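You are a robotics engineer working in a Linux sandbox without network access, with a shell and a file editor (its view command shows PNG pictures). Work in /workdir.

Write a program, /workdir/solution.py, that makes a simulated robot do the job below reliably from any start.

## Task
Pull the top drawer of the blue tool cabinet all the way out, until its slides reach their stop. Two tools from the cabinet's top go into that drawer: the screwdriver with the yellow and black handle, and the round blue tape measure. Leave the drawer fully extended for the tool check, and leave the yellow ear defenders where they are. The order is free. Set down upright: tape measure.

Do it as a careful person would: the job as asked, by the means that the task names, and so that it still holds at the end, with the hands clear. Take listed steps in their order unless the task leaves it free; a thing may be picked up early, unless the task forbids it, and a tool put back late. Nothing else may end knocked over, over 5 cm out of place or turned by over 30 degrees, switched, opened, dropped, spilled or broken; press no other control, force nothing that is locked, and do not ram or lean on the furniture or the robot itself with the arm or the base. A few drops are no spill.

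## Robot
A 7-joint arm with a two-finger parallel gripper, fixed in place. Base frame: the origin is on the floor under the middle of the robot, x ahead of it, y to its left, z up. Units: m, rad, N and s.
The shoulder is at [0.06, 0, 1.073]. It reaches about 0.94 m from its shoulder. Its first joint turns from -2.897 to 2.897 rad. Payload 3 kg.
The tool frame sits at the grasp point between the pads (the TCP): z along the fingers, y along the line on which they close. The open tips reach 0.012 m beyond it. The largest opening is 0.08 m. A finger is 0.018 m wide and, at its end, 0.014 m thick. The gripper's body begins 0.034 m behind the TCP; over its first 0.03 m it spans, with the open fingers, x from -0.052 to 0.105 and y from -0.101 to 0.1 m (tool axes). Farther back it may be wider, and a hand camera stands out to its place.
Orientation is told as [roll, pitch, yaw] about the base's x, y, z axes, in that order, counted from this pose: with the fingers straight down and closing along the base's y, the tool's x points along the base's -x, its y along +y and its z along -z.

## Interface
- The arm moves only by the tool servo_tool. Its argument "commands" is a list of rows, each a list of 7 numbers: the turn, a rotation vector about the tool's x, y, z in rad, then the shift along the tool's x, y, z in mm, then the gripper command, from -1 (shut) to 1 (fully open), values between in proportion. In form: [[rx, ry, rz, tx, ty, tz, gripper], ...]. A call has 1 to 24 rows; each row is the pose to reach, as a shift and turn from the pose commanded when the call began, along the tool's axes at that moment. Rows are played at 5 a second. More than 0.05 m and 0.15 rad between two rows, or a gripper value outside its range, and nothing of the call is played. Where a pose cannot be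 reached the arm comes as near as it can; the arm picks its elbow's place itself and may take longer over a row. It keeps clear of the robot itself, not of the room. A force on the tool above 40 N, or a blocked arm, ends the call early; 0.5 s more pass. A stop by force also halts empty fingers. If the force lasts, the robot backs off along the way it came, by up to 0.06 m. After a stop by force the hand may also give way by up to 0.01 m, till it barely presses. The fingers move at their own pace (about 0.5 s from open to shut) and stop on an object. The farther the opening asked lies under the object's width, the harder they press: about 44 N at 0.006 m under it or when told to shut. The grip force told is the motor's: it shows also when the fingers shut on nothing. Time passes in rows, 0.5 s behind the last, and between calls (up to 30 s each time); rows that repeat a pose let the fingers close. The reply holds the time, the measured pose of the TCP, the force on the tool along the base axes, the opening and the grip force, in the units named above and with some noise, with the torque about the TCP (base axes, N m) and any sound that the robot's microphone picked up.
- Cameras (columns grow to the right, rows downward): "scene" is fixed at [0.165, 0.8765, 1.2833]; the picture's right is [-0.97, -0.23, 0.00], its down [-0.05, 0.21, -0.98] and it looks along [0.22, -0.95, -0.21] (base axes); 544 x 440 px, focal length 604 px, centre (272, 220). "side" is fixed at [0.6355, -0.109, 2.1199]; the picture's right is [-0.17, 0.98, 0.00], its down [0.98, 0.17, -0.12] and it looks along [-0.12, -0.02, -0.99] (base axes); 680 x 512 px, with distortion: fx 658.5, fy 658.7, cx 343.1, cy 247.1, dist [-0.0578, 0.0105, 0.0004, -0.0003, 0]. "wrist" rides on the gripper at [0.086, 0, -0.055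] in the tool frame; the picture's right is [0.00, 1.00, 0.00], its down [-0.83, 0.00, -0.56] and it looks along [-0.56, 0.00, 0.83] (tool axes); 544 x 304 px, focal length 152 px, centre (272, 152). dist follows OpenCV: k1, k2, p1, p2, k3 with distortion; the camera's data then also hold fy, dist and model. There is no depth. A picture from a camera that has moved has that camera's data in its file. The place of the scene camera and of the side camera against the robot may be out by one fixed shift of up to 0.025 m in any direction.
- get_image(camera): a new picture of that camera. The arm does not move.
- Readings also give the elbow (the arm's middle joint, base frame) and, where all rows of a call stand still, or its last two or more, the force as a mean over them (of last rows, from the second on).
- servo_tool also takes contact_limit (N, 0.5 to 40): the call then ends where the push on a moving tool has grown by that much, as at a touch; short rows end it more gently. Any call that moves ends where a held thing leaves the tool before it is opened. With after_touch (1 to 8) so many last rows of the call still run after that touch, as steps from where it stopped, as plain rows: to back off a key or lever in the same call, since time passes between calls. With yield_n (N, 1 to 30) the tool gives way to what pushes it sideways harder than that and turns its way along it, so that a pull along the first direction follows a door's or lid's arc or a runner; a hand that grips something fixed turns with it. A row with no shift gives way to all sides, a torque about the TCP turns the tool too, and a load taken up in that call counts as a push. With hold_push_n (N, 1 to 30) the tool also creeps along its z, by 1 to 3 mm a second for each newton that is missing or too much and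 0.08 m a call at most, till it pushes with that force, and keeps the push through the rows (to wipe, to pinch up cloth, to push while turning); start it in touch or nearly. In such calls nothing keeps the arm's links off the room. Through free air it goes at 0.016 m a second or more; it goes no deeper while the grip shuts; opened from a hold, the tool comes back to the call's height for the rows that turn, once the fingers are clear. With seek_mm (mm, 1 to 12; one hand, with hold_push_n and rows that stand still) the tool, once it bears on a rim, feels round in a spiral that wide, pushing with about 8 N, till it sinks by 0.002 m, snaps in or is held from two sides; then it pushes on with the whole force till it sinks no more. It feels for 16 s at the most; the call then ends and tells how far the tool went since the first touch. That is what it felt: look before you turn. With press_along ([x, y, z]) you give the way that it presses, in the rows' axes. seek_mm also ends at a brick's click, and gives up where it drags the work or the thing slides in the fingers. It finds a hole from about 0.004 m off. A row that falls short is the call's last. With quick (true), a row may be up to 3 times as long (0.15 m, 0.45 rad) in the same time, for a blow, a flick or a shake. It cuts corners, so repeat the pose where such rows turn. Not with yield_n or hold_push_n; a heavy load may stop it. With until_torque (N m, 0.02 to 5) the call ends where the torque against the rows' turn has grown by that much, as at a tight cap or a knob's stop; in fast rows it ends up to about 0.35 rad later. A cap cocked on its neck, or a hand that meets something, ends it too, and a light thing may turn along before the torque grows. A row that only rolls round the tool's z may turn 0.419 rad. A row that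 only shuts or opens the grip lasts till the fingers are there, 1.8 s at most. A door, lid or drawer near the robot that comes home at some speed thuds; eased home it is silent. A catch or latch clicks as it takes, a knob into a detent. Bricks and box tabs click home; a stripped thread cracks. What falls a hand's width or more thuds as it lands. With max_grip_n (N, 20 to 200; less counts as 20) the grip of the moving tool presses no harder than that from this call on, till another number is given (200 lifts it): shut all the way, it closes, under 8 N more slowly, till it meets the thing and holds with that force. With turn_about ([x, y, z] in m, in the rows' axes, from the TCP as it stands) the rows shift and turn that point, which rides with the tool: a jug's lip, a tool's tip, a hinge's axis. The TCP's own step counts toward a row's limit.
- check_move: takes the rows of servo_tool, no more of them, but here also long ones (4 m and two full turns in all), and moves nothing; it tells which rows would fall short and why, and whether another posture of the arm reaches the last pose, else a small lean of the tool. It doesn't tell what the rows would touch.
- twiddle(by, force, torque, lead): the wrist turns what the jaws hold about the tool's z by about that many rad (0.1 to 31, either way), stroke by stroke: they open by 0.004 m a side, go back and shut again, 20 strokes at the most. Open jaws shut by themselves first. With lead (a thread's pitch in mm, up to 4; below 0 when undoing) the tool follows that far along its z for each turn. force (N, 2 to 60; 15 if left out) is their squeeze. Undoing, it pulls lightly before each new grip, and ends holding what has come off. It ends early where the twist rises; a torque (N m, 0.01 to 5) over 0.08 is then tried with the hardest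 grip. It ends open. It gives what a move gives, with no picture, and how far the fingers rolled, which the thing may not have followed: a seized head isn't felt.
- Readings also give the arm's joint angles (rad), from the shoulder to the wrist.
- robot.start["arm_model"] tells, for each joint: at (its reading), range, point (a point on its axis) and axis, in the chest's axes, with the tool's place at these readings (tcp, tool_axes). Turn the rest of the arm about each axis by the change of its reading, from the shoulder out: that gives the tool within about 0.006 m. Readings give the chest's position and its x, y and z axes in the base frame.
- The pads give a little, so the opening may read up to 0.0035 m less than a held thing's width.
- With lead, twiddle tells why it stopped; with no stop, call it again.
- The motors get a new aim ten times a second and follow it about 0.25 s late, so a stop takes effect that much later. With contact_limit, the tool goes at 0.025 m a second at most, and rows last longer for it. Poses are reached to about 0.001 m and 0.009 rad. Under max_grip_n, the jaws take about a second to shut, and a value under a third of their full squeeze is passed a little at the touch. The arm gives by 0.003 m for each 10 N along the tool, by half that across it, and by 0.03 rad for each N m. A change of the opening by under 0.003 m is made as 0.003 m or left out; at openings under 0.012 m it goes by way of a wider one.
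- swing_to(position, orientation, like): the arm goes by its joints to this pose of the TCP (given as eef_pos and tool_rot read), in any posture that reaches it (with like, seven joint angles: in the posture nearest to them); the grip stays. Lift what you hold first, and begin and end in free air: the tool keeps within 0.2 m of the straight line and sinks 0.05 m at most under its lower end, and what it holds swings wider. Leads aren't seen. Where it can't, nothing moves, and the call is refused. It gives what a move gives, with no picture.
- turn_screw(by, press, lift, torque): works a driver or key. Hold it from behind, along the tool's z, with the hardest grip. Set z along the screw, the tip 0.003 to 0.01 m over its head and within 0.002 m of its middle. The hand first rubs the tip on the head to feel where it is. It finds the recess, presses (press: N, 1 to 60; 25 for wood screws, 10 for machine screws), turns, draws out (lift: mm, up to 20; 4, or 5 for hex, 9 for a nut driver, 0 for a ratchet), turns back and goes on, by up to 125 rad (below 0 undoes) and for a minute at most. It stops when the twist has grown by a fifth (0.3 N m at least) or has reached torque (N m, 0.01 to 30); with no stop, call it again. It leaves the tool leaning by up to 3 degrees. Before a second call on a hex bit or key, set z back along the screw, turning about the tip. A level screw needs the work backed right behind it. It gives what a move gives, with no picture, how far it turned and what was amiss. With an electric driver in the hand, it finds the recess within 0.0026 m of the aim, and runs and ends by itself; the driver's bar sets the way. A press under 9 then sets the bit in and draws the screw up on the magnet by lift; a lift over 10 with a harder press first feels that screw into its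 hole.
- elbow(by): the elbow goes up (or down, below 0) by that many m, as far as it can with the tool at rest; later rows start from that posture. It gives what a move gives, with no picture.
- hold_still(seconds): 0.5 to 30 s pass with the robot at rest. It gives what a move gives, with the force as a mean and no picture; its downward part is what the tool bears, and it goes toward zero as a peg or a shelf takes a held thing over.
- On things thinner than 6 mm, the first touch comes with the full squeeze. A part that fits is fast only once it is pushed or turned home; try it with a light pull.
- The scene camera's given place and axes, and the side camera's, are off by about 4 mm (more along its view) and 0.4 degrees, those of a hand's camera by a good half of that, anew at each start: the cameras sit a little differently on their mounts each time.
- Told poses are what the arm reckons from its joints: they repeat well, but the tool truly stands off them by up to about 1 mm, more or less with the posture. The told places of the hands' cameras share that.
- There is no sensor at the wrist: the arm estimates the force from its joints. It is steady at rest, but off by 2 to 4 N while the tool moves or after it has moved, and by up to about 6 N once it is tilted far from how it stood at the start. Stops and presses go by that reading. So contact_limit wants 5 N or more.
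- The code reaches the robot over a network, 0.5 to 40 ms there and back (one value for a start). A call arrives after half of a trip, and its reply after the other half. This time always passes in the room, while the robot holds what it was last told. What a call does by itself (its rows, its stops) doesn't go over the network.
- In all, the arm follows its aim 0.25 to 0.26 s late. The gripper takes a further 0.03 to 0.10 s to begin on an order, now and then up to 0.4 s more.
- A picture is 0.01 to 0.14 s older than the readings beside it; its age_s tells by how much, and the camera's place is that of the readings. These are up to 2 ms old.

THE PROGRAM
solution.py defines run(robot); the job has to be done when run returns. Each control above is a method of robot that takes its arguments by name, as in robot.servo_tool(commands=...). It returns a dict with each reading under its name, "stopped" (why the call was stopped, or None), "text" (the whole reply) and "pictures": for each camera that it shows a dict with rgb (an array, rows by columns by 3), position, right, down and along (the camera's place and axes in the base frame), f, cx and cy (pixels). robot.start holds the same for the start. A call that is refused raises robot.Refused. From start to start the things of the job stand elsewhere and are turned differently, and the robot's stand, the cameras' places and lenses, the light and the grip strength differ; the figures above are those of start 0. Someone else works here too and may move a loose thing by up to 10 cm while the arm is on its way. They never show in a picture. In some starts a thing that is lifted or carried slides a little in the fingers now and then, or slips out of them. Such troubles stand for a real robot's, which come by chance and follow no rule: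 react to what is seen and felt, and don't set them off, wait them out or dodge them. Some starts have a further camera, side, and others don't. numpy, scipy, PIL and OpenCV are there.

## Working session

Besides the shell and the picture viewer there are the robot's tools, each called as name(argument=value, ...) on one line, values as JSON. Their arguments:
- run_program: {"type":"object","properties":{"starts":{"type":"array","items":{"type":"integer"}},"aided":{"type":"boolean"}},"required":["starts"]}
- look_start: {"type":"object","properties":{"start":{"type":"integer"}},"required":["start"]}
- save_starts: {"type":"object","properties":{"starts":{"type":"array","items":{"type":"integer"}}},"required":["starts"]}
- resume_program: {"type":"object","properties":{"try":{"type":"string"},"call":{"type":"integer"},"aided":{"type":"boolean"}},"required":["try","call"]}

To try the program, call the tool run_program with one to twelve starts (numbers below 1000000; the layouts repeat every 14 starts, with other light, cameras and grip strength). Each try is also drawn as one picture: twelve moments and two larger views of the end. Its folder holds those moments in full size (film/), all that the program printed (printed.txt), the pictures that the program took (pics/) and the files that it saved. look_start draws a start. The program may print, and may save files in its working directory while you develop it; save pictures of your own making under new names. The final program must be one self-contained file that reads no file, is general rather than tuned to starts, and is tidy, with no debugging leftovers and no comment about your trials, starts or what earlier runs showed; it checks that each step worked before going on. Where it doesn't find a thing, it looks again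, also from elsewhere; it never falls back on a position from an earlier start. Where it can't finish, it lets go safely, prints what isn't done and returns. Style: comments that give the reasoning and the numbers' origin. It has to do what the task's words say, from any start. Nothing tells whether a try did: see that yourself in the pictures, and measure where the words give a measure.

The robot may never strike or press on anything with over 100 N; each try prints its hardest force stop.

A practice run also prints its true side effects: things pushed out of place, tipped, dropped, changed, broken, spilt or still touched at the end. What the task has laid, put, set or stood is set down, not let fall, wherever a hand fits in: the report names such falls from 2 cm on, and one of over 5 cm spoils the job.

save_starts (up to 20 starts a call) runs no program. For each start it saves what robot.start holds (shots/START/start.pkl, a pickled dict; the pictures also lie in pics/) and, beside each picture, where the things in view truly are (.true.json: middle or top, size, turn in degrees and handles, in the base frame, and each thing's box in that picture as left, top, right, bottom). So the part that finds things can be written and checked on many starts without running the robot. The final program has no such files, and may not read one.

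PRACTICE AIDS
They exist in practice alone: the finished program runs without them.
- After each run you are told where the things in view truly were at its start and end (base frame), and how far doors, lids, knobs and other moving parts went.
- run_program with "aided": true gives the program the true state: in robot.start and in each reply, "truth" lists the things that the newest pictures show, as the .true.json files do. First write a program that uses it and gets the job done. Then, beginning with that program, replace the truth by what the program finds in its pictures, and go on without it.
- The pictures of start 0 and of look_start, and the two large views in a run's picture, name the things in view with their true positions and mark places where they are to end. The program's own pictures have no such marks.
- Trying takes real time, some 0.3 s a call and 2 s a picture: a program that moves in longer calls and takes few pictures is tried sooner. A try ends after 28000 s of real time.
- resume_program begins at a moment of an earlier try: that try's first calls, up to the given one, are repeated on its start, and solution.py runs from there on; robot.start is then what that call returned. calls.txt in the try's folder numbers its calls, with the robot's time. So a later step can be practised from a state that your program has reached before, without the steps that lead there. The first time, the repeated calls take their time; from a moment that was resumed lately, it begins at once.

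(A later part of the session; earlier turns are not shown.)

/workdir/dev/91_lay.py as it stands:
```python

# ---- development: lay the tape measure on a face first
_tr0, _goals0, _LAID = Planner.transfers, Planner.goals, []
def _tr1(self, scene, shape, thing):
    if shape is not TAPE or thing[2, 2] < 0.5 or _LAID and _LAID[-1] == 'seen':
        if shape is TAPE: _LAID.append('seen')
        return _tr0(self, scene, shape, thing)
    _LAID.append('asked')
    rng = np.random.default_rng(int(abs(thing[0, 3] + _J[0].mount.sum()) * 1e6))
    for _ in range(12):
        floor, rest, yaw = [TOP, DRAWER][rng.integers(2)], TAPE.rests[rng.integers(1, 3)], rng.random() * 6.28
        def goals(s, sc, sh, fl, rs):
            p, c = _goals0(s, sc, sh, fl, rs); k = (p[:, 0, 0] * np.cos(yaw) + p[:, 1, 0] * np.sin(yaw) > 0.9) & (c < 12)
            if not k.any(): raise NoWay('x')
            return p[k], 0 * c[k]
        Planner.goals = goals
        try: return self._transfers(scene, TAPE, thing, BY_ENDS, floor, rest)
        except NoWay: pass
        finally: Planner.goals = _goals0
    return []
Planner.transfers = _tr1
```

```bash
cd /workdir && ls && ls src && cat build.sh && wc -l src/* solution.py
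```

```text
build.sh
dev
final_v1.py
final_v2.py
pics
runs
shots
solution.py
src
src_before_tidy
start0
summ.py
10_head.py
20_see.py
30_arm.py
40_plan.py
50_job.py
#!/bin/bash
cd /workdir
case "$1" in
  final) cat src/*.py > solution.py;;
  lay) cat src/*.py dev/90_debug.py dev/91_lay.py > solution.py;;
  *) cat src/*.py dev/90_debug.py > solution.py;;
esac
python -c "import ast;ast.parse(open('solution.py').read())" && wc -l solution.py
   125 src/10_head.py
   393 src/20_see.py
   148 src/30_arm.py
   355 src/40_plan.py
   327 src/50_job.py
  1324 solution.py
  2672 total
```

```bash
cd /workdir && cat src/*job*.py 2>/dev/null | head -700
```

```text
# ---------------------------------------------------------------- the job

CONTENTS_HEIGHT = 0.033     # what already lies in the drawer is no higher than a screwdriver's handle
FOUND, PLAIN = 0.2, 0.3     # matches: 60 and 65 % of a thing's pixels agree; on bare mat, under half do
ROUNDS = 24                 # five do it if nothing slips and nobody moves anything


class Job:
    """Look, do the next thing that is missing, look again."""

    def __init__(self, robot):
        self.arm = Arm(robot)
        self.linkage = Linkage(robot.start)
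        self.planner = Planner(self.arm, self.linkage)
        picture, tool, opening = robot.start["pictures"]["wrist"], self.arm.tool, self.arm.opening
        self.mount = camera_mount(View(picture, tool, opening), opening)
        self.top_views = [View(picture, tool, opening, self.mount)]
        self.frame, self.extension, self.stuck_at, self.stop = None, 0.0, 0.0, np.inf
        self.things, self.put_down = {}, set()
        self.contents = np.ones(len(DRAWER_CELLS), bool)

    # ------------------------------------------------------------ getting about

    def scene(self, extension=None, without=(), reserved=()):
        """The cabinet and all that is known to be on it and in it; before it is found, nothing."""
        if self.frame is None:
            return Scene(pose(10 * X), 0.0)
        points = [apply(place, shape.fine.points) for shape, place in self.things.items() if shape not in without]
        low = np.vstack([apply(self.frame, DRAWER_CELLS[self.contents & self.drawer_is_out()]), *reserved])
        low[:, 2] = FLOOR_Z + CONTENTS_HEIGHT
        return Scene(self.frame, self.extension if extension is None else extension, np.vstack(points + [low]))

    def rise(self):
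        aloft = self.planner.aloft(self.arm.tool)
        if gap(self.arm.tool, aloft) > 0.004:
            # At the edge of its reach the arm may fall short; the fingers are still clear then.
            self.arm.move(aloft, slack=0.04)

    def swing_to_first(self, plans):
        """Swing to the start of the first plan that the robot, too, finds it can follow."""
        self.rise()
        for plan in plans[:24]:
            try:
                self.arm.swing(plan.path[0], plan.joints)
                if len(plan.path) == 1 or self.arm.can_follow(plan.path[1:]):
                    return plan
            except Setback:
                self.rise()
        raise NoWay("the arm has no way to get there")

    # ------------------------------------------------------------ looking

    def look(self):
        picture = self.arm.picture()
        return View(picture, self.arm.tool, self.arm.opening, self.mount)

    def look_at(self, target, height, turns):
        """Pictures of a point from the robot's side of it, each from so much farther round."""
        x, y, _ = self.linkage.shoulder - target
        scene, views = self.scene(), []
        for turn in turns:
            self.swing_to_first(self.planner.viewpoints(scene, target, height, np.arctan2(y, x) + turn))
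            views.append(self.look())
        return views

    def look_over(self, floor, turn=0.0):
        # From 0.35 m up the wide lens takes in a whole floor, and two sides show what one hides.
        return self.look_at(apply(self.frame, spots_on(floor, 0.01)).mean(0), 0.35, (turn - 0.6, turn + 0.6))

    def find_cabinet(self):
        """Guess from the first picture, confirm from above; failing that, look all round."""
        views, shoulder = list(self.top_views), self.linkage.shoulder
        for bearing in (None, 0.0, 1.1, -1.1, 2.1, -2.1):
            if bearing is not None:
                spot = shoulder + (0.6 * np.cos(bearing), 0.6 * np.sin(bearing), MAT_Z - shoulder[2])
                views += self.look_at(spot, 0.36, [0])
            frame, seen = fit_cabinet(guess_cabinet(views, shoulder), views)
            if (seen > 0.2).sum() >= 2:
                self.frame = frame
                self.top_views = self.look_over(TOP)
                self.frame, seen = fit_cabinet(guess_cabinet(self.top_views, shoulder), self.top_views)
                if (seen > 0.5).sum() >= 3:
                    self.find_things({TOP: self.top_views})
                    return
                self.frame, views = None, views + self.top_views
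        raise Setback("the blue cabinet is not to be seen")

    def survey(self, turn):
        """Measure the drawer and, once it is out, find the loose things and the room in it."""
        views = {DRAWER: self.look_over(DRAWER, turn)}
        self.extension = drawer_extension(self.frame, views[DRAWER], self.extension)
        if self.drawer_is_out():
            views[TOP] = self.look_over(TOP, turn)
            self.top_views = self.top_views[-2:] + views[TOP]
            self.frame = fit_cabinet(self.frame, self.top_views)[0]
            self.find_things(views)
            self.contents = drawer_contents(self.frame, self.extension, self.unexplained(views[DRAWER]), self.contents)
            # What is marked under or just beside a found thing is that thing's own fringe.
            for shape, place in self.things.items():
                points = apply(np.linalg.inv(self.frame) @ place, shape.coarse.points)
                self.contents &= length(DRAWER_CELLS[:, :2] - points[:, None, :2]).min(0) > 0.022

    def unexplained(self, views):
        """The views with the things found so far blanked out."""
        for shape, place in self.things.items():
            outline = apply(place, shape.fine.points[shape.fine.colours != DARK])
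            views = [view.without(outline) for view in views]
        return views

    def find_things(self, views):
        """Search the views of each floor. The plainest thing comes first, so that it cannot pass for another."""
        self.things = {}
        for shape in (DEFENDERS, SCREWDRIVER, TAPE):
            found, floor = max(((search(shape, self.frame, floor, self.unexplained(views[floor])), floor)
                                for floor in views if floor is TOP or shape is not DEFENDERS),
                               key=lambda pair: pair[0].match)
            if found.match < PLAIN:
                # Glare or the picture's edge may spoil a distant view: look again, as low as a swing may go.
                spot = found.pose[:3, 3]
                closer = self.unexplained(self.look_at(spot, 1.19 - spot[2], (-0.7, 0.7)))
                found = search(shape, self.frame, floor, closer)
            if found.match > FOUND:
                self.things[shape] = found.pose

    def drawer_is_out(self):
        """Whether the drawer is where its stop was felt; the pictures measure it to about 3 mm."""
        return self.extension > self.stop - 0.006

    def lies_right(self, shape):
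        """Whether a thing was last seen in the drawer, the tape measure upright."""
        if shape not in self.things:
            return False
        place = self.things[shape]
        return place[2, 3] < WALL_Z and (shape is not TAPE or place[2, 2] > 0.95)

    # ------------------------------------------------------------ the drawer

    def pull_drawer(self):
        """Draw the drawer half out or, if the hand (0.1 m to each side) has room above it, to its stop."""
        arm, self.stop = self.arm, np.inf
        hold = BY_FRONT if self.extension > 0.13 else BY_LIP
        scenes = [self.scene(extension) for extension in np.linspace(self.extension, hold.goal, 4)]
        _, before, grasp, *_ = self.swing_to_first(self.planner.pulls(scenes, hold)).path
        arm.set_jaws(hold.opening)
        arm.move(before)
        try:
            if arm.feel(grasp) > 0.008:
                raise Setback("the fingers met something before the pull")
            # The drawer is heavy: the jaws close in small steps, so that the first to arrive does not strike it.
            arm.set_jaws(*(hold.width + np.arange(0.012, -0.004, -0.003)), 0)
            # One smooth stroke, so that nothing rolls about inside; the hand gives way to the slides.
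            self.draw(hold, min(hold.goal, TRAVEL - 0.06), arm.travel, speed=SPEED, yield_n=8)
            if hold is BY_FRONT:
                self.feel_for_stop()
        finally:
            arm.set_jaws(hold.opening)
            arm.move(arm.tool @ pose(-0.04 * Z))
        arm.set_jaws(FULL_OPENING)

    def draw(self, hold, extension, movement, **options):
        """Draw the held drawer out towards an extension, and keep count of how far it came."""
        arm, outward, start = self.arm, self.frame[:3, 0], self.arm.tool
        if arm.grips(hold.width) and extension > self.extension:
            movement(shifted(start, (extension - self.extension) * outward), **options)
        if not arm.grips(hold.width):
            raise Setback("the jaws have no hold on the drawer")
        self.extension += difference(start, arm.tool)[0] @ outward

    def feel_for_stop(self):
        """Draw on until the drawer goes no farther; 12 N more than its drag is enough to tell.

        If it sticks short of its travel, it is taken anew and pulled with just over the 25 N that
        a stiff drawer may need. If that ends at the same place, its way is barred: it is not forced.
        """
        self.draw(BY_FRONT, TRAVEL + 0.02, self.arm.feel, limit=27 if self.stuck_at else 12, expected=0.021)
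        if not self.arm.stopped:
            raise Setback("the drawer's stop was not felt")
        if self.extension < TRAVEL - 0.006 and abs(self.extension - self.stuck_at) > 0.006:
            self.stuck_at = self.extension
            raise Setback("the drawer sticks before its stop")
        self.stop = self.extension = min(self.extension, TRAVEL)

    # ------------------------------------------------------------ the tools

    def room_for(self, shape, before):
        """What the hand and a tool will need of the drawer once another tool has gone in."""
        plans = self.planner.transfers(self.scene(without=(shape, before)), shape, self.things[shape])
        return [np.vstack([apply(plan.path[-1], hand(plan.grip.opening)[:, :3]),
                           apply(plan.path[-1] @ plan.held, shape.fine.points)]) for plan in plans[:1]]

    def approach(self, shape, reserved):
        """Get the open hand above a thing. Gives the plan, and the grasp as a last look corrects it."""
        for _ in range(3):
            assumed, scene = self.things[shape], self.scene(without=[shape], reserved=reserved)
            plan = self.swing_to_first(self.planner.transfers(scene, shape, assumed))
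            self.arm.set_jaws(plan.grip.opening)
            self.arm.move(plan.path[1])
            view = self.look()
            found = fit(shape, assumed, [view])
            if found.match < FOUND:
                raise Setback(f"the {shape.name} is no longer where it was")
            self.things[shape] = found.pose
            rest = view.without(apply(found.pose, shape.fine.points))
            if DEFENDERS in self.things and is_gone(DEFENDERS, self.things[DEFENDERS], rest):
                raise Setback("the ear defenders are no longer where they were")
            self.frame = fit_cabinet(self.frame, self.top_views + [view])[0]
            grasp, load = found.pose @ np.linalg.inv(assumed) @ plan.path[2], hand(plan.grip.opening, plan.grip.width)
            room = self.scene(without=[shape]).room(apply(grasp, load[:, :3]), load[:, 3])
            if gap(grasp, plan.path[2]) < 0.02 and room > 0.001:
                return plan, grasp
        raise Setback(f"the {shape.name} does not stay in one place")

    def check_grip(self, shape, plan):
        if not self.arm.grips(plan.grip.width):
            raise Setback(f"the {shape.name} is not between the jaws")

    def set_down(self, place):
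        """Lower the held thing until it stands. Tells whether that was about where it should.

        It may have slid by a finger's width, so touch takes over 0.03 m before the place.
        """
        if self.arm.tool[2, 3] - place[2, 3] > 0.045:
            self.arm.move(shifted(place, 0.03 * Z))
        return self.arm.feel(shifted(place, -0.025 * Z), expected=0.028) < 0.045

    def put_back(self, grasp, way):
        """Take the held thing back the way it came; failing that, straight down until it rests."""
        arm = self.arm
        try:
            arm.move(shifted(arm.tool, (max(waypoint[2, 3] for waypoint in way) - arm.tool[2, 3]) * Z))
            arm.move(way[0])
            self.set_down(shifted(way[0], (grasp[2, 3] - way[0][2, 3]) * Z))
        except Setback:
            arm.feel(shifted(arm.tool, (FLOOR_Z - arm.tool[2, 3]) * Z))

    def let_go(self, opening):
        """Open the jaws and draw the fingers back; empty jaws open wide only once they are clear."""
        self.arm.set_jaws(0.012 if self.arm.is_empty() else opening)
        self.arm.move(self.arm.tool @ pose(-STANDOFF * Z))
        self.arm.set_jaws(FULL_OPENING)

    def stow(self, shape, reserved):
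        """Take a tool, carry it and set it down. The jaws' opening tells at each stage whether it is still held."""
        arm = self.arm
        plan, grasp = self.approach(shape, reserved)
        lifted, over, place = plan.path[3:]
        arm.move(grasp @ pose(-STANDOFF * Z))
        way = []
        try:
            if arm.feel(grasp) > 0.004:
                raise Setback(f"the fingers met something beside the {shape.name}")
            arm.set_jaws(0)
            self.check_grip(shape, plan)
            self.put_down.discard(shape)
            for waypoint in (shifted(grasp, lifted[:3, 3] - plan.path[2][:3, 3]), over):
                way.append(waypoint)
                arm.move(waypoint)
                self.check_grip(shape, plan)
            standing = self.set_down(place)
            self.check_grip(shape, plan)
            if not standing:
                raise Setback(f"the {shape.name} met something on its way down")
            self.things[shape] = arm.tool @ plan.held
            self.put_down.add(shape)
        except Setback:
            if way and not arm.is_empty():
                self.put_back(grasp, way)
            raise
        finally:
            self.let_go(plan.grip.opening)

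    # ------------------------------------------------------------ all of it

    def undone(self):
        missing = []
        if not self.drawer_is_out():
            missing.append("the drawer is not out at its stop")
        elif self.stop < TRAVEL - 0.01:
            missing.append(f"something bars the drawer's way {TRAVEL - self.stop:.3f} m before its slides' stop")
        for shape in (TAPE, SCREWDRIVER):
            if not self.lies_right(shape):
                missing.append(f"the {shape.name} is not {'upright ' * (shape is TAPE)}in the drawer")
            elif shape not in self.put_down:
                missing.append(f"the {shape.name} fell into the drawer and could not be taken up to be set down")
        return missing

    def work(self):
        self.find_cabinet()
        # The tape measure goes first: it is high enough to be in the way of a hand on the screwdriver.
        tries, turn = {TAPE: 0, SCREWDRIVER: 0}, 0.0
        for round_number in range(ROUNDS):
            try:
                self.survey(turn)
                if not self.drawer_is_out():
                    self.pull_drawer()
                    continue
                # A tool that only fell into its place is taken up and set down properly, if that can be done.
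                waiting = [shape for shape in tries if not self.lies_right(shape)
                           or shape not in self.put_down and tries[shape] < 4]
                if not waiting:
                    return
                if any(shape not in self.things for shape in waiting):
                    turn = (-1) ** round_number * (0.5 + 0.05 * round_number)
                waiting = [shape for shape in waiting if shape in self.things]
                if waiting:
                    shape = min(waiting, key=lambda candidate: tries[candidate] // 3)
                    tries[shape] += 1
                    both = shape is TAPE and SCREWDRIVER in waiting
                    self.stow(shape, self.room_for(SCREWDRIVER, TAPE) if both else [])
            except Setback as setback:
                print(f"Setback: {setback}; looking again.")
        self.survey(0.0)


def run(robot):
    job = Job(robot)
    # However the work ends, the hand is empty by then and is taken up out of the way.
    for step in (job.work, job.rise):
        try:
            step()
        except Setback as setback:
            print(f"Stopped: {setback}.")
    missing = job.undone()
    print("Not done: " + "; ".join(missing) + "." if missing else
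          "Done: the drawer is out at its stop, with the screwdriver and the upright tape measure in it.")
```

```bash
cd /workdir && cat src/10_head.py src/30_arm.py
```

```text
"""Pull the top drawer of the blue tool cabinet out to its stop and set the tape
measure (upright) and the yellow screwdriver down in it.

Only the wrist camera is used: it can be taken anywhere, and its place is best known.
The cabinet is found by its blue rim, the loose things by fitting small coloured
models to the pictures. Every movement is rehearsed on a model of the arm and of
the cabinet first, and whatever comes near a surface goes slowly and by touch.
All lengths are in metres, all angles in radians.
"""
import copy
import itertools
from collections import namedtuple

import cv2
import numpy as np
from scipy import ndimage
from scipy.spatial.transform import Rotation

X, Y, Z = np.eye(3)

# The cabinet, measured by touch and by triangulation. Its own frame has the origin
# on the floor under the middle of the front face; u points out of the front, the
# way that the drawer opens, and v along the front.
WIDTH, DEPTH, RIM = 0.680, 0.460, 0.008
MAT_Z, RIM_Z = 0.960, 0.970
BAR_V, BAR_Z = 0.410, 0.900          # the push bar on its side
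# The drawer. Its pull is an L-shaped strip, a flat plate with a lip hanging down.
TRAVEL = 0.375                       # what the slides allow; the stop itself is felt
FLOOR_Z, WALL_Z, FRONT_Z = 0.852, 0.912, 0.931
INSIDE_V, FRONT_V, FRONT_THICK = 0.300, 0.310, 0.018
PULL_V, PULL_OUT = 0.293, 0.034      # half the pull's length; how far it stands out
LIP_Z = 0.916                        # the lip's middle

# Where things can rest: the height, and the least and greatest (u, v).
Floor = namedtuple("Floor", "height low high")
TOP = Floor(MAT_Z, (-DEPTH, -WIDTH / 2), (0.0, WIDTH / 2))
DRAWER = Floor(FLOOR_Z, (-0.030, -INSIDE_V), (TRAVEL - FRONT_THICK, INSIDE_V))

FULL_OPENING = 0.080
WRIST = 0.207                        # from the TCP back to the wrist's axis


class Setback(Exception):
    """A step did not work out; the caller looks again and has another go."""


class NoWay(Setback):
    """Every way of doing a step is out of reach or has no room."""


# ---------------------------------------------------------------- poses (4 x 4)

def pose(position=(0, 0, 0), turn=(0, 0, 0)):
    """Poses from positions and rotation vectors; both may be stacked."""
    position, turn = np.broadcast_arrays(np.asarray(position, float), np.asarray(turn, float))
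    result = np.zeros(position.shape[:-1] + (4, 4))
    rotations = Rotation.from_rotvec(turn.reshape(-1, 3).copy()).as_matrix()
    result[..., :3, :3] = rotations.reshape(position.shape[:-1] + (3, 3))
    result[..., :3, 3] = position
    result[..., 3, 3] = 1
    return result


def tool_pose(position, z_axis, x_axis):
    """The pose with the fingers along z_axis and the camera on the side of x_axis."""
    result = pose(position)
    result[:3, :3] = np.column_stack([x_axis, np.cross(z_axis, x_axis), z_axis])
    return result


def shifted(poses, offset):
    """The same poses, moved by an offset along the base's axes."""
    return poses + pose(offset) - np.eye(4)


def turned(poses, turn):
    """The same poses, turned on the spot about the base's axes."""
    result = pose(turn=turn) @ poses
    result[..., :3, 3] = poses[..., :3, 3]
    return result


def turn_of(rotations):
    return Rotation.from_matrix(rotations.reshape(-1, 3, 3)).as_rotvec().reshape(rotations.shape[:-1])


def difference(start, end):
    """The shift and the turn, along the base's axes, that lead from start to end."""
    return (end[..., :3, 3] - start[..., :3, 3],
            turn_of(end[..., :3, :3] @ np.swapaxes(start[..., :3, :3], -1, -2)))


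def gap(start, end):
    """How far two poses are apart; 0.1 rad counts as 0.01 m."""
    shift, turn = difference(start, end)
    return length(shift) + 0.1 * length(turn)


def between(start, end, share):
    shift, turn = difference(start, end)
    return shifted(turned(start, share * turn), share * shift)


def apply(poses, points):
    """Points (n, 3) carried by each of the poses: (..., n, 3)."""
    return points @ np.swapaxes(poses[..., :3, :3], -1, -2) + poses[..., None, :3, 3]


def length(vectors):
    return np.linalg.norm(vectors, axis=-1)


def lattice(*axes):
    """All combinations of the given values, one row each."""
    return np.stack(np.meshgrid(*axes, indexing="ij"), -1).reshape(-1, len(axes)).astype(float)


def ramp(values, zero, one):
    return np.clip((values - zero) / (one - zero), 0, 1)


def spots_on(floor, spacing):
    """Points all over a floor, in the cabinet's frame."""
    return lattice(*[np.arange(low + 0.015, high - 0.014, spacing) for low, high in zip(floor.low, floor.high)],
                   [floor.height])


# ---------------------------------------------------------------- the arm

DOWN = np.diag([-1.0, 1, -1, 1])     # the tool's pose at roll, pitch and yaw 0
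SPEED = 0.12                         # m/s; the stop at 40 N comes 0.25 s late, yet stays well under 100 N


class Arm:
    """The robot's controls, in terms of poses in the base frame."""

    def __init__(self, robot):
        self.robot, self.jaws = robot, FULL_OPENING
        self._take(robot.start)

    def _take(self, reply):
        self.tool = pose(reply["eef_pos"], Rotation.from_euler("xyz", reply["tool_rot"]).as_rotvec()) @ DOWN
        self.joints, self.opening = np.array(reply["joint angles"]), reply["opening"]
        self.stopped = reply["stopped"]

    def _call(self, control, **arguments):
        try:
            return control(**arguments)
        except self.robot.Refused as refusal:
            raise Setback(f"the robot refused a call ({refusal})") from refusal

    def _rows(self, poses):
        local = np.linalg.inv(self.tool) @ poses
        grip = np.full(len(local), 2 * self.jaws / FULL_OPENING - 1)
        return np.column_stack([turn_of(local[:, :3, :3]), 1000 * local[:, :3, 3], grip]).tolist()

    def travel(self, target, speed, **options):
        """Go straight towards a pose, easing in and out. Tells whether a stop cut it short."""
        shift, turn = difference(self.tool, target)
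        # Rows are played 5 a second, may turn 0.15 rad, and easing makes the middle ones 1.5 times as long.
        count = int(1.5 * max(5 * length(shift) / speed, length(turn) / 0.13)) + 1
        times = np.arange(1, count + 1)[:, None] / count
        poses = between(self.tool, target, times ** 2 * (3 - 2 * times))
        for part in np.array_split(poses, (count + 23) // 24):
            self._take(self._call(self.robot.servo_tool, commands=self._rows(part), **options))
            if self.stopped:
                return True
        return False

    def move(self, target, slack=0.012):
        """A movement through free air."""
        if self.travel(target, SPEED) or gap(self.tool, target) > slack:
            raise Setback(f"the arm did not get where it was sent ({self.stopped})")

    def feel(self, target, limit=6.0, expected=0.0):
        """Creep towards a pose until a touch. Gives the way that is left.

        The force is only estimated and drifts by 4 N, so a stop that leaves more way
        than expected counts only if it comes again at the same place.
        """
        left = np.inf
        for _ in range(8):
            touched = self.travel(target, 0.04, contact_limit=limit)
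            before, left = left, length(target[:3, 3] - self.tool[:3, 3])
            if not touched or left < expected + 0.002 or before - left < 0.001 or self.is_empty():
                break
        return left

    def set_jaws(self, *openings):
        """Drive the jaws through the openings in turn."""
        self.jaws = openings[-1]
        rows = [[0.0] * 6 + [float(2 * opening / FULL_OPENING - 1)] for opening in (*openings, self.jaws)]
        self._take(self._call(self.robot.servo_tool, commands=rows))

    def grips(self, width):
        """Whether the shut jaws stand on something of about that width."""
        return self.jaws == 0 and abs(self.opening - width) < 0.007

    def is_empty(self):
        """Whether the jaws have shut on nothing."""
        return self.opening < 0.004

    def swing(self, target, joints):
        orientation = Rotation.from_matrix((target @ DOWN)[:3, :3]).as_euler("xyz")
        self._take(self._call(self.robot.swing_to, position=target[:3, 3].tolist(),
                              orientation=orientation.tolist(), like=joints.tolist()))
        if gap(self.tool, target) > 0.012:
            raise Setback(f"the arm did not swing to its place ({self.stopped})")

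    def can_follow(self, poses):
        """The robot's own verdict on a path; it also knows its stand and its camera mast."""
        reply = self._call(self.robot.check_move, commands=self._rows(np.array(poses)))
        return reply["text"].startswith("every row is in reach")

    def picture(self):
        """A picture is up to 0.14 s old, so the arm comes to rest first."""
        self._take(self._call(self.robot.hold_still, seconds=0.5))
        return self._call(self.robot.get_image, camera="wrist")["pictures"]["wrist"]


class Linkage:
    """The arm's kinematics, for many postures at once."""

    def __init__(self, start):
        model, chest = start["arm_model"], pose(start["chest position"])
        chest[:3, :3] = np.transpose(start["chest axes"])
        self.at = np.array(model["at"])
        self.low, self.high = np.transpose(model["range"])
        self.points = apply(chest, np.array(model["point"]))
        self.axes = np.array(model["axis"]) @ chest[:3, :3].T
        self.axes /= length(self.axes)[:, None]
        self.tool = pose(model["tcp"], Rotation.from_matrix(np.transpose(model["tool_axes"])).as_rotvec())
        self.tool = chest @ self.tool
        self.shoulder = self.points[1]

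    def forward(self, joints):
        """The tool's pose, and each joint's point and axis."""
        link, points, axes = pose(np.zeros((len(joints), 3))), [], []
        for point, axis, angle in zip(self.points, self.axes, (joints - self.at).T[..., None, None]):
            points.append(link[:, :3, :3] @ point + link[:, :3, 3])
            axes.append(link[:, :3, :3] @ axis)
            cross = np.cross(np.eye(3), axis)
            link[:, :3, :3] = link[:, :3, :3] @ (np.eye(3) + np.sin(angle) * cross
                                                 + (1 - np.cos(angle)) * (cross @ cross))
            link[:, :3, 3] = points[-1] - link[:, :3, :3] @ point
        return link @ self.tool, np.stack(points, 1), np.stack(axes, 1)

    def step(self, joints, targets, free=1.0):
        """One step towards the targets by the least joint motion, as the robot's servo takes it."""
        tool, points, axes = self.forward(joints)
        slopes = np.concatenate([np.cross(axes, tool[:, None, :3, 3] - points), axes], -1) * free
        error = np.hstack(difference(tool, targets))[..., None]
        change = (slopes @ np.linalg.solve(np.swapaxes(slopes, 1, 2) @ slopes + 1e-4 * np.eye(6), error))[..., 0]
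        return joints + change / np.maximum(1, abs(change).max(1, keepdims=True) / 0.5)

    def postures(self, targets):
        """Several postures for each target, from elbow left to elbow right, and whose they are.

        The first joint is held in each, which leaves one solution near the first guess.
        """
        owners, swivel, wrist = lattice(range(len(targets)), [0, -0.2, 0.2, -0.45, 0.45, -0.8, 0.8, -1.2, 1.2],
                                        [-1, 1]).T
        owners = owners.astype(int)
        targets = targets[owners]
        x, y, _ = (targets[:, :3, 3] - WRIST * targets[:, :3, 2] - self.shoulder).T
        joints = np.column_stack(np.broadcast_arrays(np.arctan2(y, x) + swivel, 0.5, -swivel, 1.7, wrist, 2.0, -0.8))
        middle = (self.low[6] + self.high[6]) / 2
        for _ in range(16):
            joints = self.step(joints, targets, free=np.arange(7)[:, None] > 0)
            joints[:, 6] = (joints[:, 6] - middle + np.pi) % (2 * np.pi) - np.pi + middle
            joints[:, :6] = np.clip(joints[:, :6], self.low[:6], self.high[:6])
        distinct = np.unique(np.column_stack([owners, joints.round(1)]), axis=0, return_index=True)[1]
        return joints[distinct], owners[distinct]
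```

```bash
cd /workdir && cat src/40_plan.py
```

```text
# ---------------------------------------------------------------- planning

class Scene:
    """What stands in the way, as a height map in the cabinet's frame and the distance to it."""

    CELL, CORNER, SIZE = 0.004, np.array([-0.480, -0.420, 0.850]), (251, 211, 51)

    def __init__(self, frame, extension, points=np.empty((0, 3))):
        """The points lie on the loose things; all under a point counts as filled."""
        self.frame, self.inverse, self.extension = frame, np.linalg.inv(frame), extension
        u, v, z = np.meshgrid(*[c + self.CELL * np.arange(n) for c, n in zip(self.CORNER, self.SIZE)],
                              indexing="ij", sparse=True)

        def box(back, front, side):
            return (u > back - 0.002) & (u < front + 0.002) & (abs(v) < side + 0.002)

        heights = np.select(
            [box(-DEPTH, 0, WIDTH / 2) & ~box(RIM + 0.004 - DEPTH, -RIM - 0.004, WIDTH / 2 - RIM - 0.004),
             box(extension - FRONT_THICK, extension, FRONT_V) | box(extension, extension + PULL_OUT, PULL_V),
             box(0, extension, FRONT_V) & (abs(v) > INSIDE_V - 0.002),
             box(-DEPTH, 0, BAR_V) & (abs(v) > WIDTH / 2)],
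            [RIM_Z, FRONT_Z, WALL_Z, BAR_Z])[..., 0]
        cells = np.clip(self._cells(points).round().astype(int), 0, np.subtract(self.SIZE, 1))
        np.maximum.at(heights, (cells[:, 0], cells[:, 1]), points[:, 2])
        self.field = ndimage.distance_transform_edt(z > heights[..., None] + 0.003, self.CELL).astype(np.float32)

    def _cells(self, points):
        return (apply(self.inverse, points) - self.CORNER) / self.CELL

    def distance(self, points):
        """To the nearest obstacle. The mat and the drawer's floor are none."""
        cells = self._cells(points)
        within = np.clip(cells, 0, np.subtract(self.SIZE, 1))
        return np.hypot(ndimage.map_coordinates(self.field, np.moveaxis(within, -1, 0), order=1),
                        self.CELL * length(cells - within))

    def floor(self, points):
        """The height of the mat or the drawer's floor under the points."""
        u, v, _ = np.moveaxis(apply(self.inverse, points), -1, 0)
        return np.where(u < 0, MAT_Z, FLOOR_Z) * ((u > -DEPTH) & (u < self.extension) & (abs(v) < WIDTH / 2))

    def room(self, centres, radii):
        """The least gap round a set of balls. Heights are well known, so a floor's gap counts fourfold."""
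        return np.minimum(self.distance(centres) - radii,
                          4 * (centres[..., 2] - radii - self.floor(centres))).min(-1)


def balls(points, radius=0.0):
    return np.column_stack([points, np.broadcast_to(radius, len(points))])


# The gripper's body as the robot's description and touches on the mat give it: the palm,
# behind it the wider part with the camera, and the arm's last link with its knob.
BODY = np.vstack([balls(lattice(np.linspace(-0.028, 0.028, 5), np.linspace(-0.097, 0.097, 13), [-0.039]), 0.005),
                  balls(lattice([-0.048, 0.048, 0.066, 0.084, 0.101], np.linspace(-0.097, 0.097, 13), [-0.054]), 0.005),
                  balls([(0, 0, -0.11), (0, 0, -0.16), (0, 0, -WRIST), (-0.042, -0.042, -0.125), (0.08, 0, -0.08)],
                        [0.05, 0.05, 0.06, 0.035, 0.03])])


def hand(*openings):
    """The gripper as balls in the tool frame, with the fingers at each of the openings."""
    fingers = [finger_corners(opening, side) for opening in openings for side in (-1, 1)]
    return np.vstack([BODY] + [balls(np.vstack([corners, corners[:4].mean(0)])) for corners in fingers])


BARRED = 100.0


def shy(value, least, ample):
    """The cost of a margin: nothing when it is ample, 1 at the least allowed, and barred below."""
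    return ((ample - np.minimum(value, ample)) / (ample - least)) ** 2 + BARRED * (value < least)


def cheapest(costs, count):
    """The indices of the lowest costs that are not barred."""
    order = np.argsort(costs)[:count]
    if costs[order[0]] >= BARRED:
        raise NoWay("the arm has no way to get there")
    return order[costs[order] < BARRED]


# turns: what brings the jaws' line from the thing's y across it; width: what the jaws read on it;
# middles: where the hand may aim; raises: how far short of that the TCP may stop; skews: how far
# off square the jaws may come, seen from above. The best come first.
Grip = namedtuple("Grip", "turns width opening middles raises skews", defaults=[(0,)])
# The palm, 34 mm behind the TCP, has to clear the tape measure; the finger tips have to
# stay off the floor beside the screwdriver, and may have to stay above the rim.
BY_FACES = Grip([0 * Z, np.pi * Z], 0.032, 0.062, [0 * X], [0.010, 0.016, 0.022], [0, 0.2, -0.2, 0.4, -0.4])
BY_ENDS, BY_FOOT = (Grip([np.pi / 2 * axis, -np.pi / 2 * axis], width, FULL_OPENING,
                         [0 * Y, 0.005 * Y, -0.005 * Y], [0.008, 0.012]) for axis, width in ((Z, 0.071), (X, 0.068)))
BY_HANDLE = Grip([0 * Z, np.pi * Z], 0.032, 0.051, [0.006 * X, -0.012 * X, 0.020 * X], [0.002, 0.005, 0.008])
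# Over a screwdriver that lies crosswise at the end of the arm's reach, only a hand set askew can lean outward.
BY_HANDLE_ASKEW = BY_HANDLE._replace(opening=FULL_OPENING, skews=np.outer([0.3, 0.45, 0.6, 0.75], [1, -1]).ravel())

# Holds on the drawer. pose: the tool's, in the cabinet's frame, on the shut drawer; goal: how far it is drawn.
Hold = namedtuple("Hold", "pose width opening body goal")
# A shut drawer offers only the lip, to a level hand. With the TCP 4 mm inside the pull's edge,
# the pads have 8 mm to spare each way. Near the robot that hold cramps the arm, so as soon as
# there is room the hand comes from above and pinches the front and its pull together. Behind the
# front, the drawer's wall makes a 4 mm ledge: the finger reaches 8 mm past it, so as not to snap off it.
BY_LIP = Hold(tool_pose((PULL_OUT - 0.004, 0, LIP_Z), -X, Y), 0.024, 0.060, BODY, 0.18)
BY_FRONT = Hold(tool_pose(((PULL_OUT - FRONT_THICK) / 2, 0, WALL_Z + 0.004), -Z, Y), 0.054, FULL_OPENING,
                hand(FULL_OPENING), TRAVEL)

# A path is a list of tool poses, and joints is the posture in which to begin it.
Plan = namedtuple("Plan", "joints path")
Transfer = namedtuple("Transfer", "joints path grip held cost")

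STANDOFF = 0.085    # before and after a grasp: the finger tips then clear even the ear defenders


class Planner:
    """Chooses among ways of doing a step by rehearsing them on the arm's model."""

    def __init__(self, arm, linkage):
        self.arm, self.linkage = arm, linkage
        self.random = np.random.default_rng(0)

    def overreach(self, poses):
        """How much farther out the wrist is than the arm reaches in comfort, and which way that is."""
        outward = poses[..., :3, 3] - WRIST * poses[..., :3, 2] - self.linkage.shoulder
        # With the elbow still bent by 0.8 rad the arm spans 0.68 m; the last link adds 0.088.
        reach = np.sqrt(np.maximum(0.68 ** 2 - outward[..., 2] ** 2, 0.01)) + 0.085
        outward = outward * (1, 1, 0)
        return length(outward) - reach, outward / length(outward)[..., None]

    def raised(self, poses, heights):
        """The poses raised, and drawn in where that would stretch the arm farther than it was."""
        allowed = np.maximum(self.overreach(poses)[0], 0)
        poses = shifted(poses, np.asarray(heights)[..., None] * Z)
        excess, outward = self.overreach(poses)
        return shifted(poses, -np.maximum(excess - allowed, 0)[..., None] * outward)

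    def aloft(self, poses):
        """The poses raised to where a swing, which may sink 0.05 m, clears the ear defenders (1.042)."""
        lowest = apply(poses, hand(FULL_OPENING)[:, :3])[..., 2].min(-1)
        return self.raised(poses, np.maximum(1.12 - lowest, 0))

    def turn_limit(self, scene):
        """How far the first joint may turn to the left.

        At the drawer's height the first link bulges 0.083 m to the right, like two balls of
        0.036 m side by side, and the open drawer may end nearer to the robot than that.
        """
        x, y, _ = scene.frame[:3, 3] - self.linkage.shoulder
        angles = np.arctan2(y, x) + np.arange(-1, 3, 0.02)
        bulge = apply(pose(self.linkage.shoulder, angles[:, None] * Z), lattice([-0.02, 0.02], [-0.047], [-0.15]))
        return np.min(angles[scene.distance(bulge).min(-1) < 0.036 + 0.004], initial=np.inf)

    def strain(self, scene, joints, targets=None, load=None):
        """The cost of postures. The load is what rides with the tool; with none only the first link counts."""
        linkage = self.linkage
        tool, points, axes = linkage.forward(joints)
        shoulder, elbow, wrist = points[:, 1], points[:, 3], points[:, 4]
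        margins = np.minimum(joints - linkage.low, linkage.high - joints)
        cost = shy(margins, 0.1, 0.6).sum(1) + shy(joints[:, 3], 0.58, 1.0) / 2
        cost += ramp(elbow[:, 2] - shoulder[:, 2], 0.25, -0.05) ** 2
        if targets is not None:
            cost += BARRED * (gap(tool, targets) > 0.004)
        # The robot's stand and camera mast, seen from above, reach 0.25 m back from the shoulder.
        ends = np.stack([wrist, tool[:, :3, 3]], 1) - shoulder[:, None]
        cost += shy(np.hypot(ends[..., 0] - np.clip(ends[..., 0], -0.25, 0), ends[..., 1]).min(1), 0.19, 0.32)
        cost += shy(self.turn_limit(scene) - joints[:, 0], 0.05, 0.25)
        # With the upper arm upright and the third joint square to it, small moves take wild turns.
        cost += shy(np.hypot(np.sin(joints[:, 1]), np.cos(joints[:, 2])), 0.2, 0.6)
        if load is not None:
            limb = np.stack([elbow, (elbow + wrist) / 2, wrist + 0.06 * axes[:, 5], wrist - 0.06 * axes[:, 5]], 1)
            cost += shy(scene.room(limb, 0.065), 0.005, 0.05)
            cost += 2 * shy(scene.room(apply(tool, load[:, :3]), load[:, 3]), 0.0015, 0.022)
        return cost

    def rehearse(self, scene, joints, start, end, load):
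        """The postures at the end of a straight movement, and its cost: the worst moment and the joints' way."""
        shift, turn = difference(start, end)
        count = int(max(length(shift).max() / 0.03, length(turn).max() / 0.15)) + 1
        worst, way = 0, 0
        for share in np.arange(1, count + 1) / count:
            targets = shifted(turned(start, share * turn), share * shift)
            before, joints = joints, self.linkage.step(self.linkage.step(joints, targets), targets)
            worst = np.maximum(worst, self.strain(scene, joints, targets, load))
            way = way + length(joints - before)
        return joints, worst + 0.2 * way

    def swing_cost(self, scene, joints):
        """A swing from where the arm stands, taken as even turns of all joints."""
        change, load = joints - self.arm.joints, hand(FULL_OPENING)[::3]
        strains = [self.strain(scene, self.arm.joints + share * change, load=load) for share in (0.2, 0.4, 0.6, 0.8)]
        return np.minimum(np.max(strains, 0), 10) / 2 + 0.1 * length(change)

    def viewpoints(self, scene, target, height, bearing):
        """Poses and postures that show a point from that height, best with the camera off towards the bearing."""
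        sides, leans = lattice(np.arange(16) * np.pi / 8, [0.2, 0.45, 0.8, 1.2]).T
        # The camera is 0.085 m beside and 0.055 m above the TCP and looks across the fingers.
        poses = pose(target, (sides + np.pi)[:, None] * Z) @ DOWN @ pose(
            np.column_stack(np.broadcast_arrays(height * leans - 0.085, 0, 0.055 - height)))
        joints, owners = self.linkage.postures(poses)
        costs = (self.strain(scene, joints, poses[owners], BODY[::3])
                 + (3 * (1 - np.cos(sides - bearing)) + 4 * (leans - 0.45) ** 2)[owners])
        best = cheapest(costs, 100)
        order = best[cheapest(costs[best] + self.swing_cost(scene, joints[best]), 100)]
        return [Plan(joints[i], [poses[owners[i]]]) for i in self._first_of_each(order, owners)]

    @staticmethod
    def _first_of_each(order, owners):
        return order[np.sort(np.unique(owners[order], return_index=True)[1])]

    def pulls(self, scenes, hold):
        """Ways to take the drawer by a hold and draw it out; the best first.

        The scenes show the drawer at stages of its way, from where it is to where it goes.
        """
        scene, opened, outward = scenes[0], scenes[-1], scenes[0].frame[:3, 0]
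        along, lean, flip = lattice(np.linspace(-0.24, 0.24, 9), [-0.3, 0, 0.3], [0, np.pi]).T
        grasps = (scene.frame @ pose(scene.extension * X + along[:, None] * Y) @ hold.pose
                  @ pose(turn=lean[:, None] * Y) @ pose(turn=flip[:, None] * Z))
        joints, owners = self.linkage.postures(grasps)
        costs = self.strain(scene, joints, grasps[owners], hold.body) + (16 * along ** 2 + 6 * lean ** 2)[owners]
        best = cheapest(costs, 500)
        joints, owners, costs, grasps = joints[best], owners[best], costs[best], grasps[owners[best]]
        before = grasps @ pose(-0.05 * Z)
        hover = self.aloft(before)
        start, costs = self._chain(joints, costs, grasps, [(scene, before, hold.body), (scene, hover, hold.body)])
        legs = [(stage, shifted(grasps, (stage.extension - scene.extension) * outward), None) for stage in scenes[1:]]
        after = legs[-1][1] @ pose(-0.04 * Z)
        legs += [(opened, after, hold.body), (opened, self.aloft(after), hold.body)]
        costs = self._chain(joints, costs, grasps, legs)[1] + self.swing_cost(scene, start)
        paths = np.stack([hover, before, grasps] + [end for _, end, _ in legs], 1)
        return [Plan(start[i], paths[i]) for i in self._first_of_each(cheapest(costs, len(costs)), owners)]

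    def _chain(self, joints, costs, start, legs):
        for scene, end, load in legs:
            joints, cost = self.rehearse(scene, joints, start, end, load)
            start, costs = end, costs + cost
        return joints, costs

    def grasps(self, scene, shape, thing, grip, rest):
        """Grasps of a thing that is to end in the given rest: postures, poses, its pose in the hand, costs.

        The hand may pitch freely about the jaws' line. For reach or room it may also roll
        a little or come askew, and then the thing turns along as the jaws shut.
        """
        turn, middle, pitch, roll, rise, skew = lattice(range(2), range(len(grip.middles)), np.arange(48) * np.pi / 24,
                                                        np.arange(-3, 4) * 0.12, grip.raises, grip.skews).T
        middles = np.array(grip.middles)[middle.astype(int)]
        across = pose(middles, np.array(grip.turns)[turn.astype(int)])
        fingers = DOWN @ pose(turn=pitch[:, None] * Y) @ pose(-rise[:, None] * Z)
        poses = turned(thing @ across, skew[:, None] * Z) @ pose(turn=roll[:, None] * X) @ fingers
        holds = across @ fingers
        tilts = np.arccos(np.clip([-poses[:, 2, 2], -(rest @ holds)[:, 2, 2]], -1, 1))
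        # On a wide thing a roll lifts one pad off it; 0.014 m is a pad's length less some to spare.
        costs = (2 * (tilts ** 2).sum(0) + BARRED * ((tilts.max(0) > 1.06) | (abs(roll) * grip.width > 0.014))
                 + 3 * abs(roll) + 25 * roll ** 2 + 8 * abs(skew)
                 + 30 * length(middles - middles[0]) + 120 * (rise - rise[0]))
        best = cheapest(costs, len(costs))
        poses, holds, costs, skew = poses[best], holds[best], costs[best], skew[best]
        load, spread = hand(grip.opening, grip.width), hand(grip.opening)
        costs += 4 * shy(scene.room(apply(poses, load[:, :3]), load[:, 3]), 0.0015, 0.015)
        # The open hand has to fit round the thing, and the thing's turn must not bring more of it up against others.
        around = np.moveaxis(apply(np.linalg.inv(thing) @ poses, spread[:, :3]), -1, 0)
        costs += 2 * shy((shape.solid(*around)[0] - spread[:, 3]).min(-1), 0.001, 0.004)
        squared = poses @ np.linalg.inv(holds)
        before, half_way, after = (ramp(scene.distance(apply(place, shape.coarse.points)), 0.008, 0).sum(-1)
                                   for place in (thing, between(thing, squared, 0.5), squared))
        costs += (skew != 0) * shy(before - np.maximum(half_way, after), -2, 0)
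        # 0.04 m beyond its reach in comfort, the arm is straight.
        excess = np.maximum(self.overreach(poses)[0], 0)
        best = cheapest(costs + 40 * excess + 4 * shy(-excess, -0.04, -0.02), 50)
        joints, owners = self.linkage.postures(poses[best])
        owners = best[owners]
        costs = costs[owners] + self.strain(scene, joints, poses[owners], load)
        best = cheapest(costs, 150)
        return joints[best], poses[owners[best]], np.linalg.inv(holds[owners[best]]), costs[best]

    def goals(self, scene, shape, floor, rest):
        """Poses in which the thing rests free on a floor, and their costs."""
        spots = apply(scene.frame, spots_on(floor, 0.015))
        poses = (pose(spots[:, None], np.arange(24)[:, None] * np.pi / 12 * Z) @ rest).reshape(-1, 4, 4)
        points = apply(poses, shape.coarse.points[::2])
        costs = 3 * shy(scene.distance(points).min(-1), 0.008, 0.055)
        costs += BARRED * (scene.floor(points) != floor.height).any(-1)
        if floor is TOP:
            # It is only left there for a new grasp: near the robot, with room for the hand,
            # and lying so that the hand can lean over its top from the robot's side.
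            inward = (self.linkage.shoulder - poses[:, :3, 3]) * (1, 1, 0)
            costs += (3 * shy(scene.distance(poses[:, :3, 3]), 0.05, 0.14) + 20 * np.maximum(length(inward) - 0.6, 0)
                      + 2 * (length(poses[:, :2, 2]) - (poses[:, :3, 2] * inward).sum(1) / length(inward)))
        best = cheapest(costs, len(costs))
        return poses[best], costs[best]

    def transfers(self, scene, shape, thing):
        """Ways to get a thing from where it lies into the drawer, or a step nearer to that; the best first.

        A tape measure that has fallen over is stood up in the drawer if the tilted hand has
        room there, else on the top; failing both it is first laid where that can be done.
        """
        upright = shape.rests[0]
        lying = min(shape.rests, key=lambda rest: length(rest[2, :3] - thing[2, :3]))
        stages = [(DRAWER, upright, 0)] + ([(TOP, upright, 7), (TOP, lying, 18)] if lying[2, 2] < 0.5 else [])
        grips = ([(BY_FACES, 0), (BY_ENDS, 5), (BY_FOOT, 5)] if shape is TAPE
                 else [(BY_HANDLE, 0), (BY_HANDLE_ASKEW, 3)])
        plans = []
        for (floor, rest, detour), (grip, handicap) in itertools.product(stages, grips):
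            try:
                plans += [plan._replace(cost=plan.cost + detour + handicap)
                          for plan in self._transfers(scene, shape, thing, grip, floor, rest)]
            except NoWay:
                continue
        return sorted(plans, key=lambda plan: plan.cost)

    def _transfers(self, scene, shape, thing, grip, floor, rest):
        empty, gripping = hand(grip.opening), hand(grip.width)
        joints, grasps, helds, costs = self.grasps(scene, shape, thing, grip, rest)
        above = grasps @ pose(-STANDOFF * Z)
        hovers = self.aloft(above)
        starts, costs = self._chain(joints, costs, grasps, [(scene, above, empty), (scene, hovers, empty)])
        costs = costs + self.swing_cost(scene, starts)

        # Grasps and goals are paired at random and sifted by what is quick to tell.
        goals, goal_costs = self.goals(scene, shape, floor, rest)
        g, p = self.random.integers(len(grasps), size=40000), self.random.integers(len(goals), size=40000)
        places = goals[p] @ np.linalg.inv(helds[g])
        shift, turn = difference(grasps[g], places)
        pair_costs = costs[g] + goal_costs[p]
        rough = pair_costs + 2 * length(shift) + 0.3 * length(turn) + 60 * np.maximum(self.overreach(places)[0], 0)
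        # Near a half turn, a small correction of the grasp would send the wrist the other way round.
        rough += BARRED * (length(turn) > 2.7)
        best = cheapest(rough + self.random.gumbel(0, 0.5, len(rough)), 6000)
        room = scene.room(apply(places[best], empty[:, :3]), empty[:, 3])
        best = best[cheapest(rough[best] + 4 * shy(room, 0.005, 0.022) + self.random.gumbel(0, 0.3, len(best)), 150)]

        # A thing is carried no higher than its way asks for, so that a slip does little harm.
        best, lifts = lattice(best, [0.04, 0.06, 0.11]).T
        best = best.astype(int)
        g, places, costs = g[best], places[best], pair_costs[best] + 20 * lifts
        in_drawer = thing[2, 3] < MAT_Z
        climb = floor.height - (FLOOR_Z if in_drawer else MAT_Z)
        # What has fallen close under the cabinet's face is drawn clear of it while it is lifted.
        clearance = apply(scene.inverse @ thing, shape.coarse.points)[:, 0].min()
        drawn = shifted(grasps[g], in_drawer * max(0.018 - clearance, 0) * scene.frame[:3, 0])
        lifted, over = self.raised(drawn, lifts + max(climb, 0)), self.raised(places, lifts + max(-climb, 0))
        away = places @ pose(-STANDOFF * Z)
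        _, costs = self._chain(joints[g], costs, grasps[g],
                               [(scene, lifted, gripping), (scene, over, gripping), (scene, places, gripping),
                                (scene, away, empty), (scene, self.aloft(away), empty)])
        carried = between(lifted, over, np.linspace(0, 1, 30)[:, None, None]) @ helds[g]
        costs += 4 * shy(scene.room(apply(carried, shape.coarse.points), 0).min(0), 0.008, 0.025)
        # Nor is it carried over other things or the drawer's walls, on which it would fall.
        below = carried[..., :3, 3] * (1, 1, 0)
        below[..., 2] = np.maximum(scene.floor(below), FLOOR_Z) + 0.03
        costs += 15 * (ramp(scene.distance(below), 0.10, 0.02) ** 2).mean(0) * length(difference(lifted, over)[0])
        paths = np.stack([hovers[g], above[g], grasps[g], lifted, over, places], 1)
        return [Transfer(starts[g[i]], paths[i], grip, helds[g[i]], costs[i])
                for i in self._first_of_each(cheapest(costs, len(costs)), g)]
```

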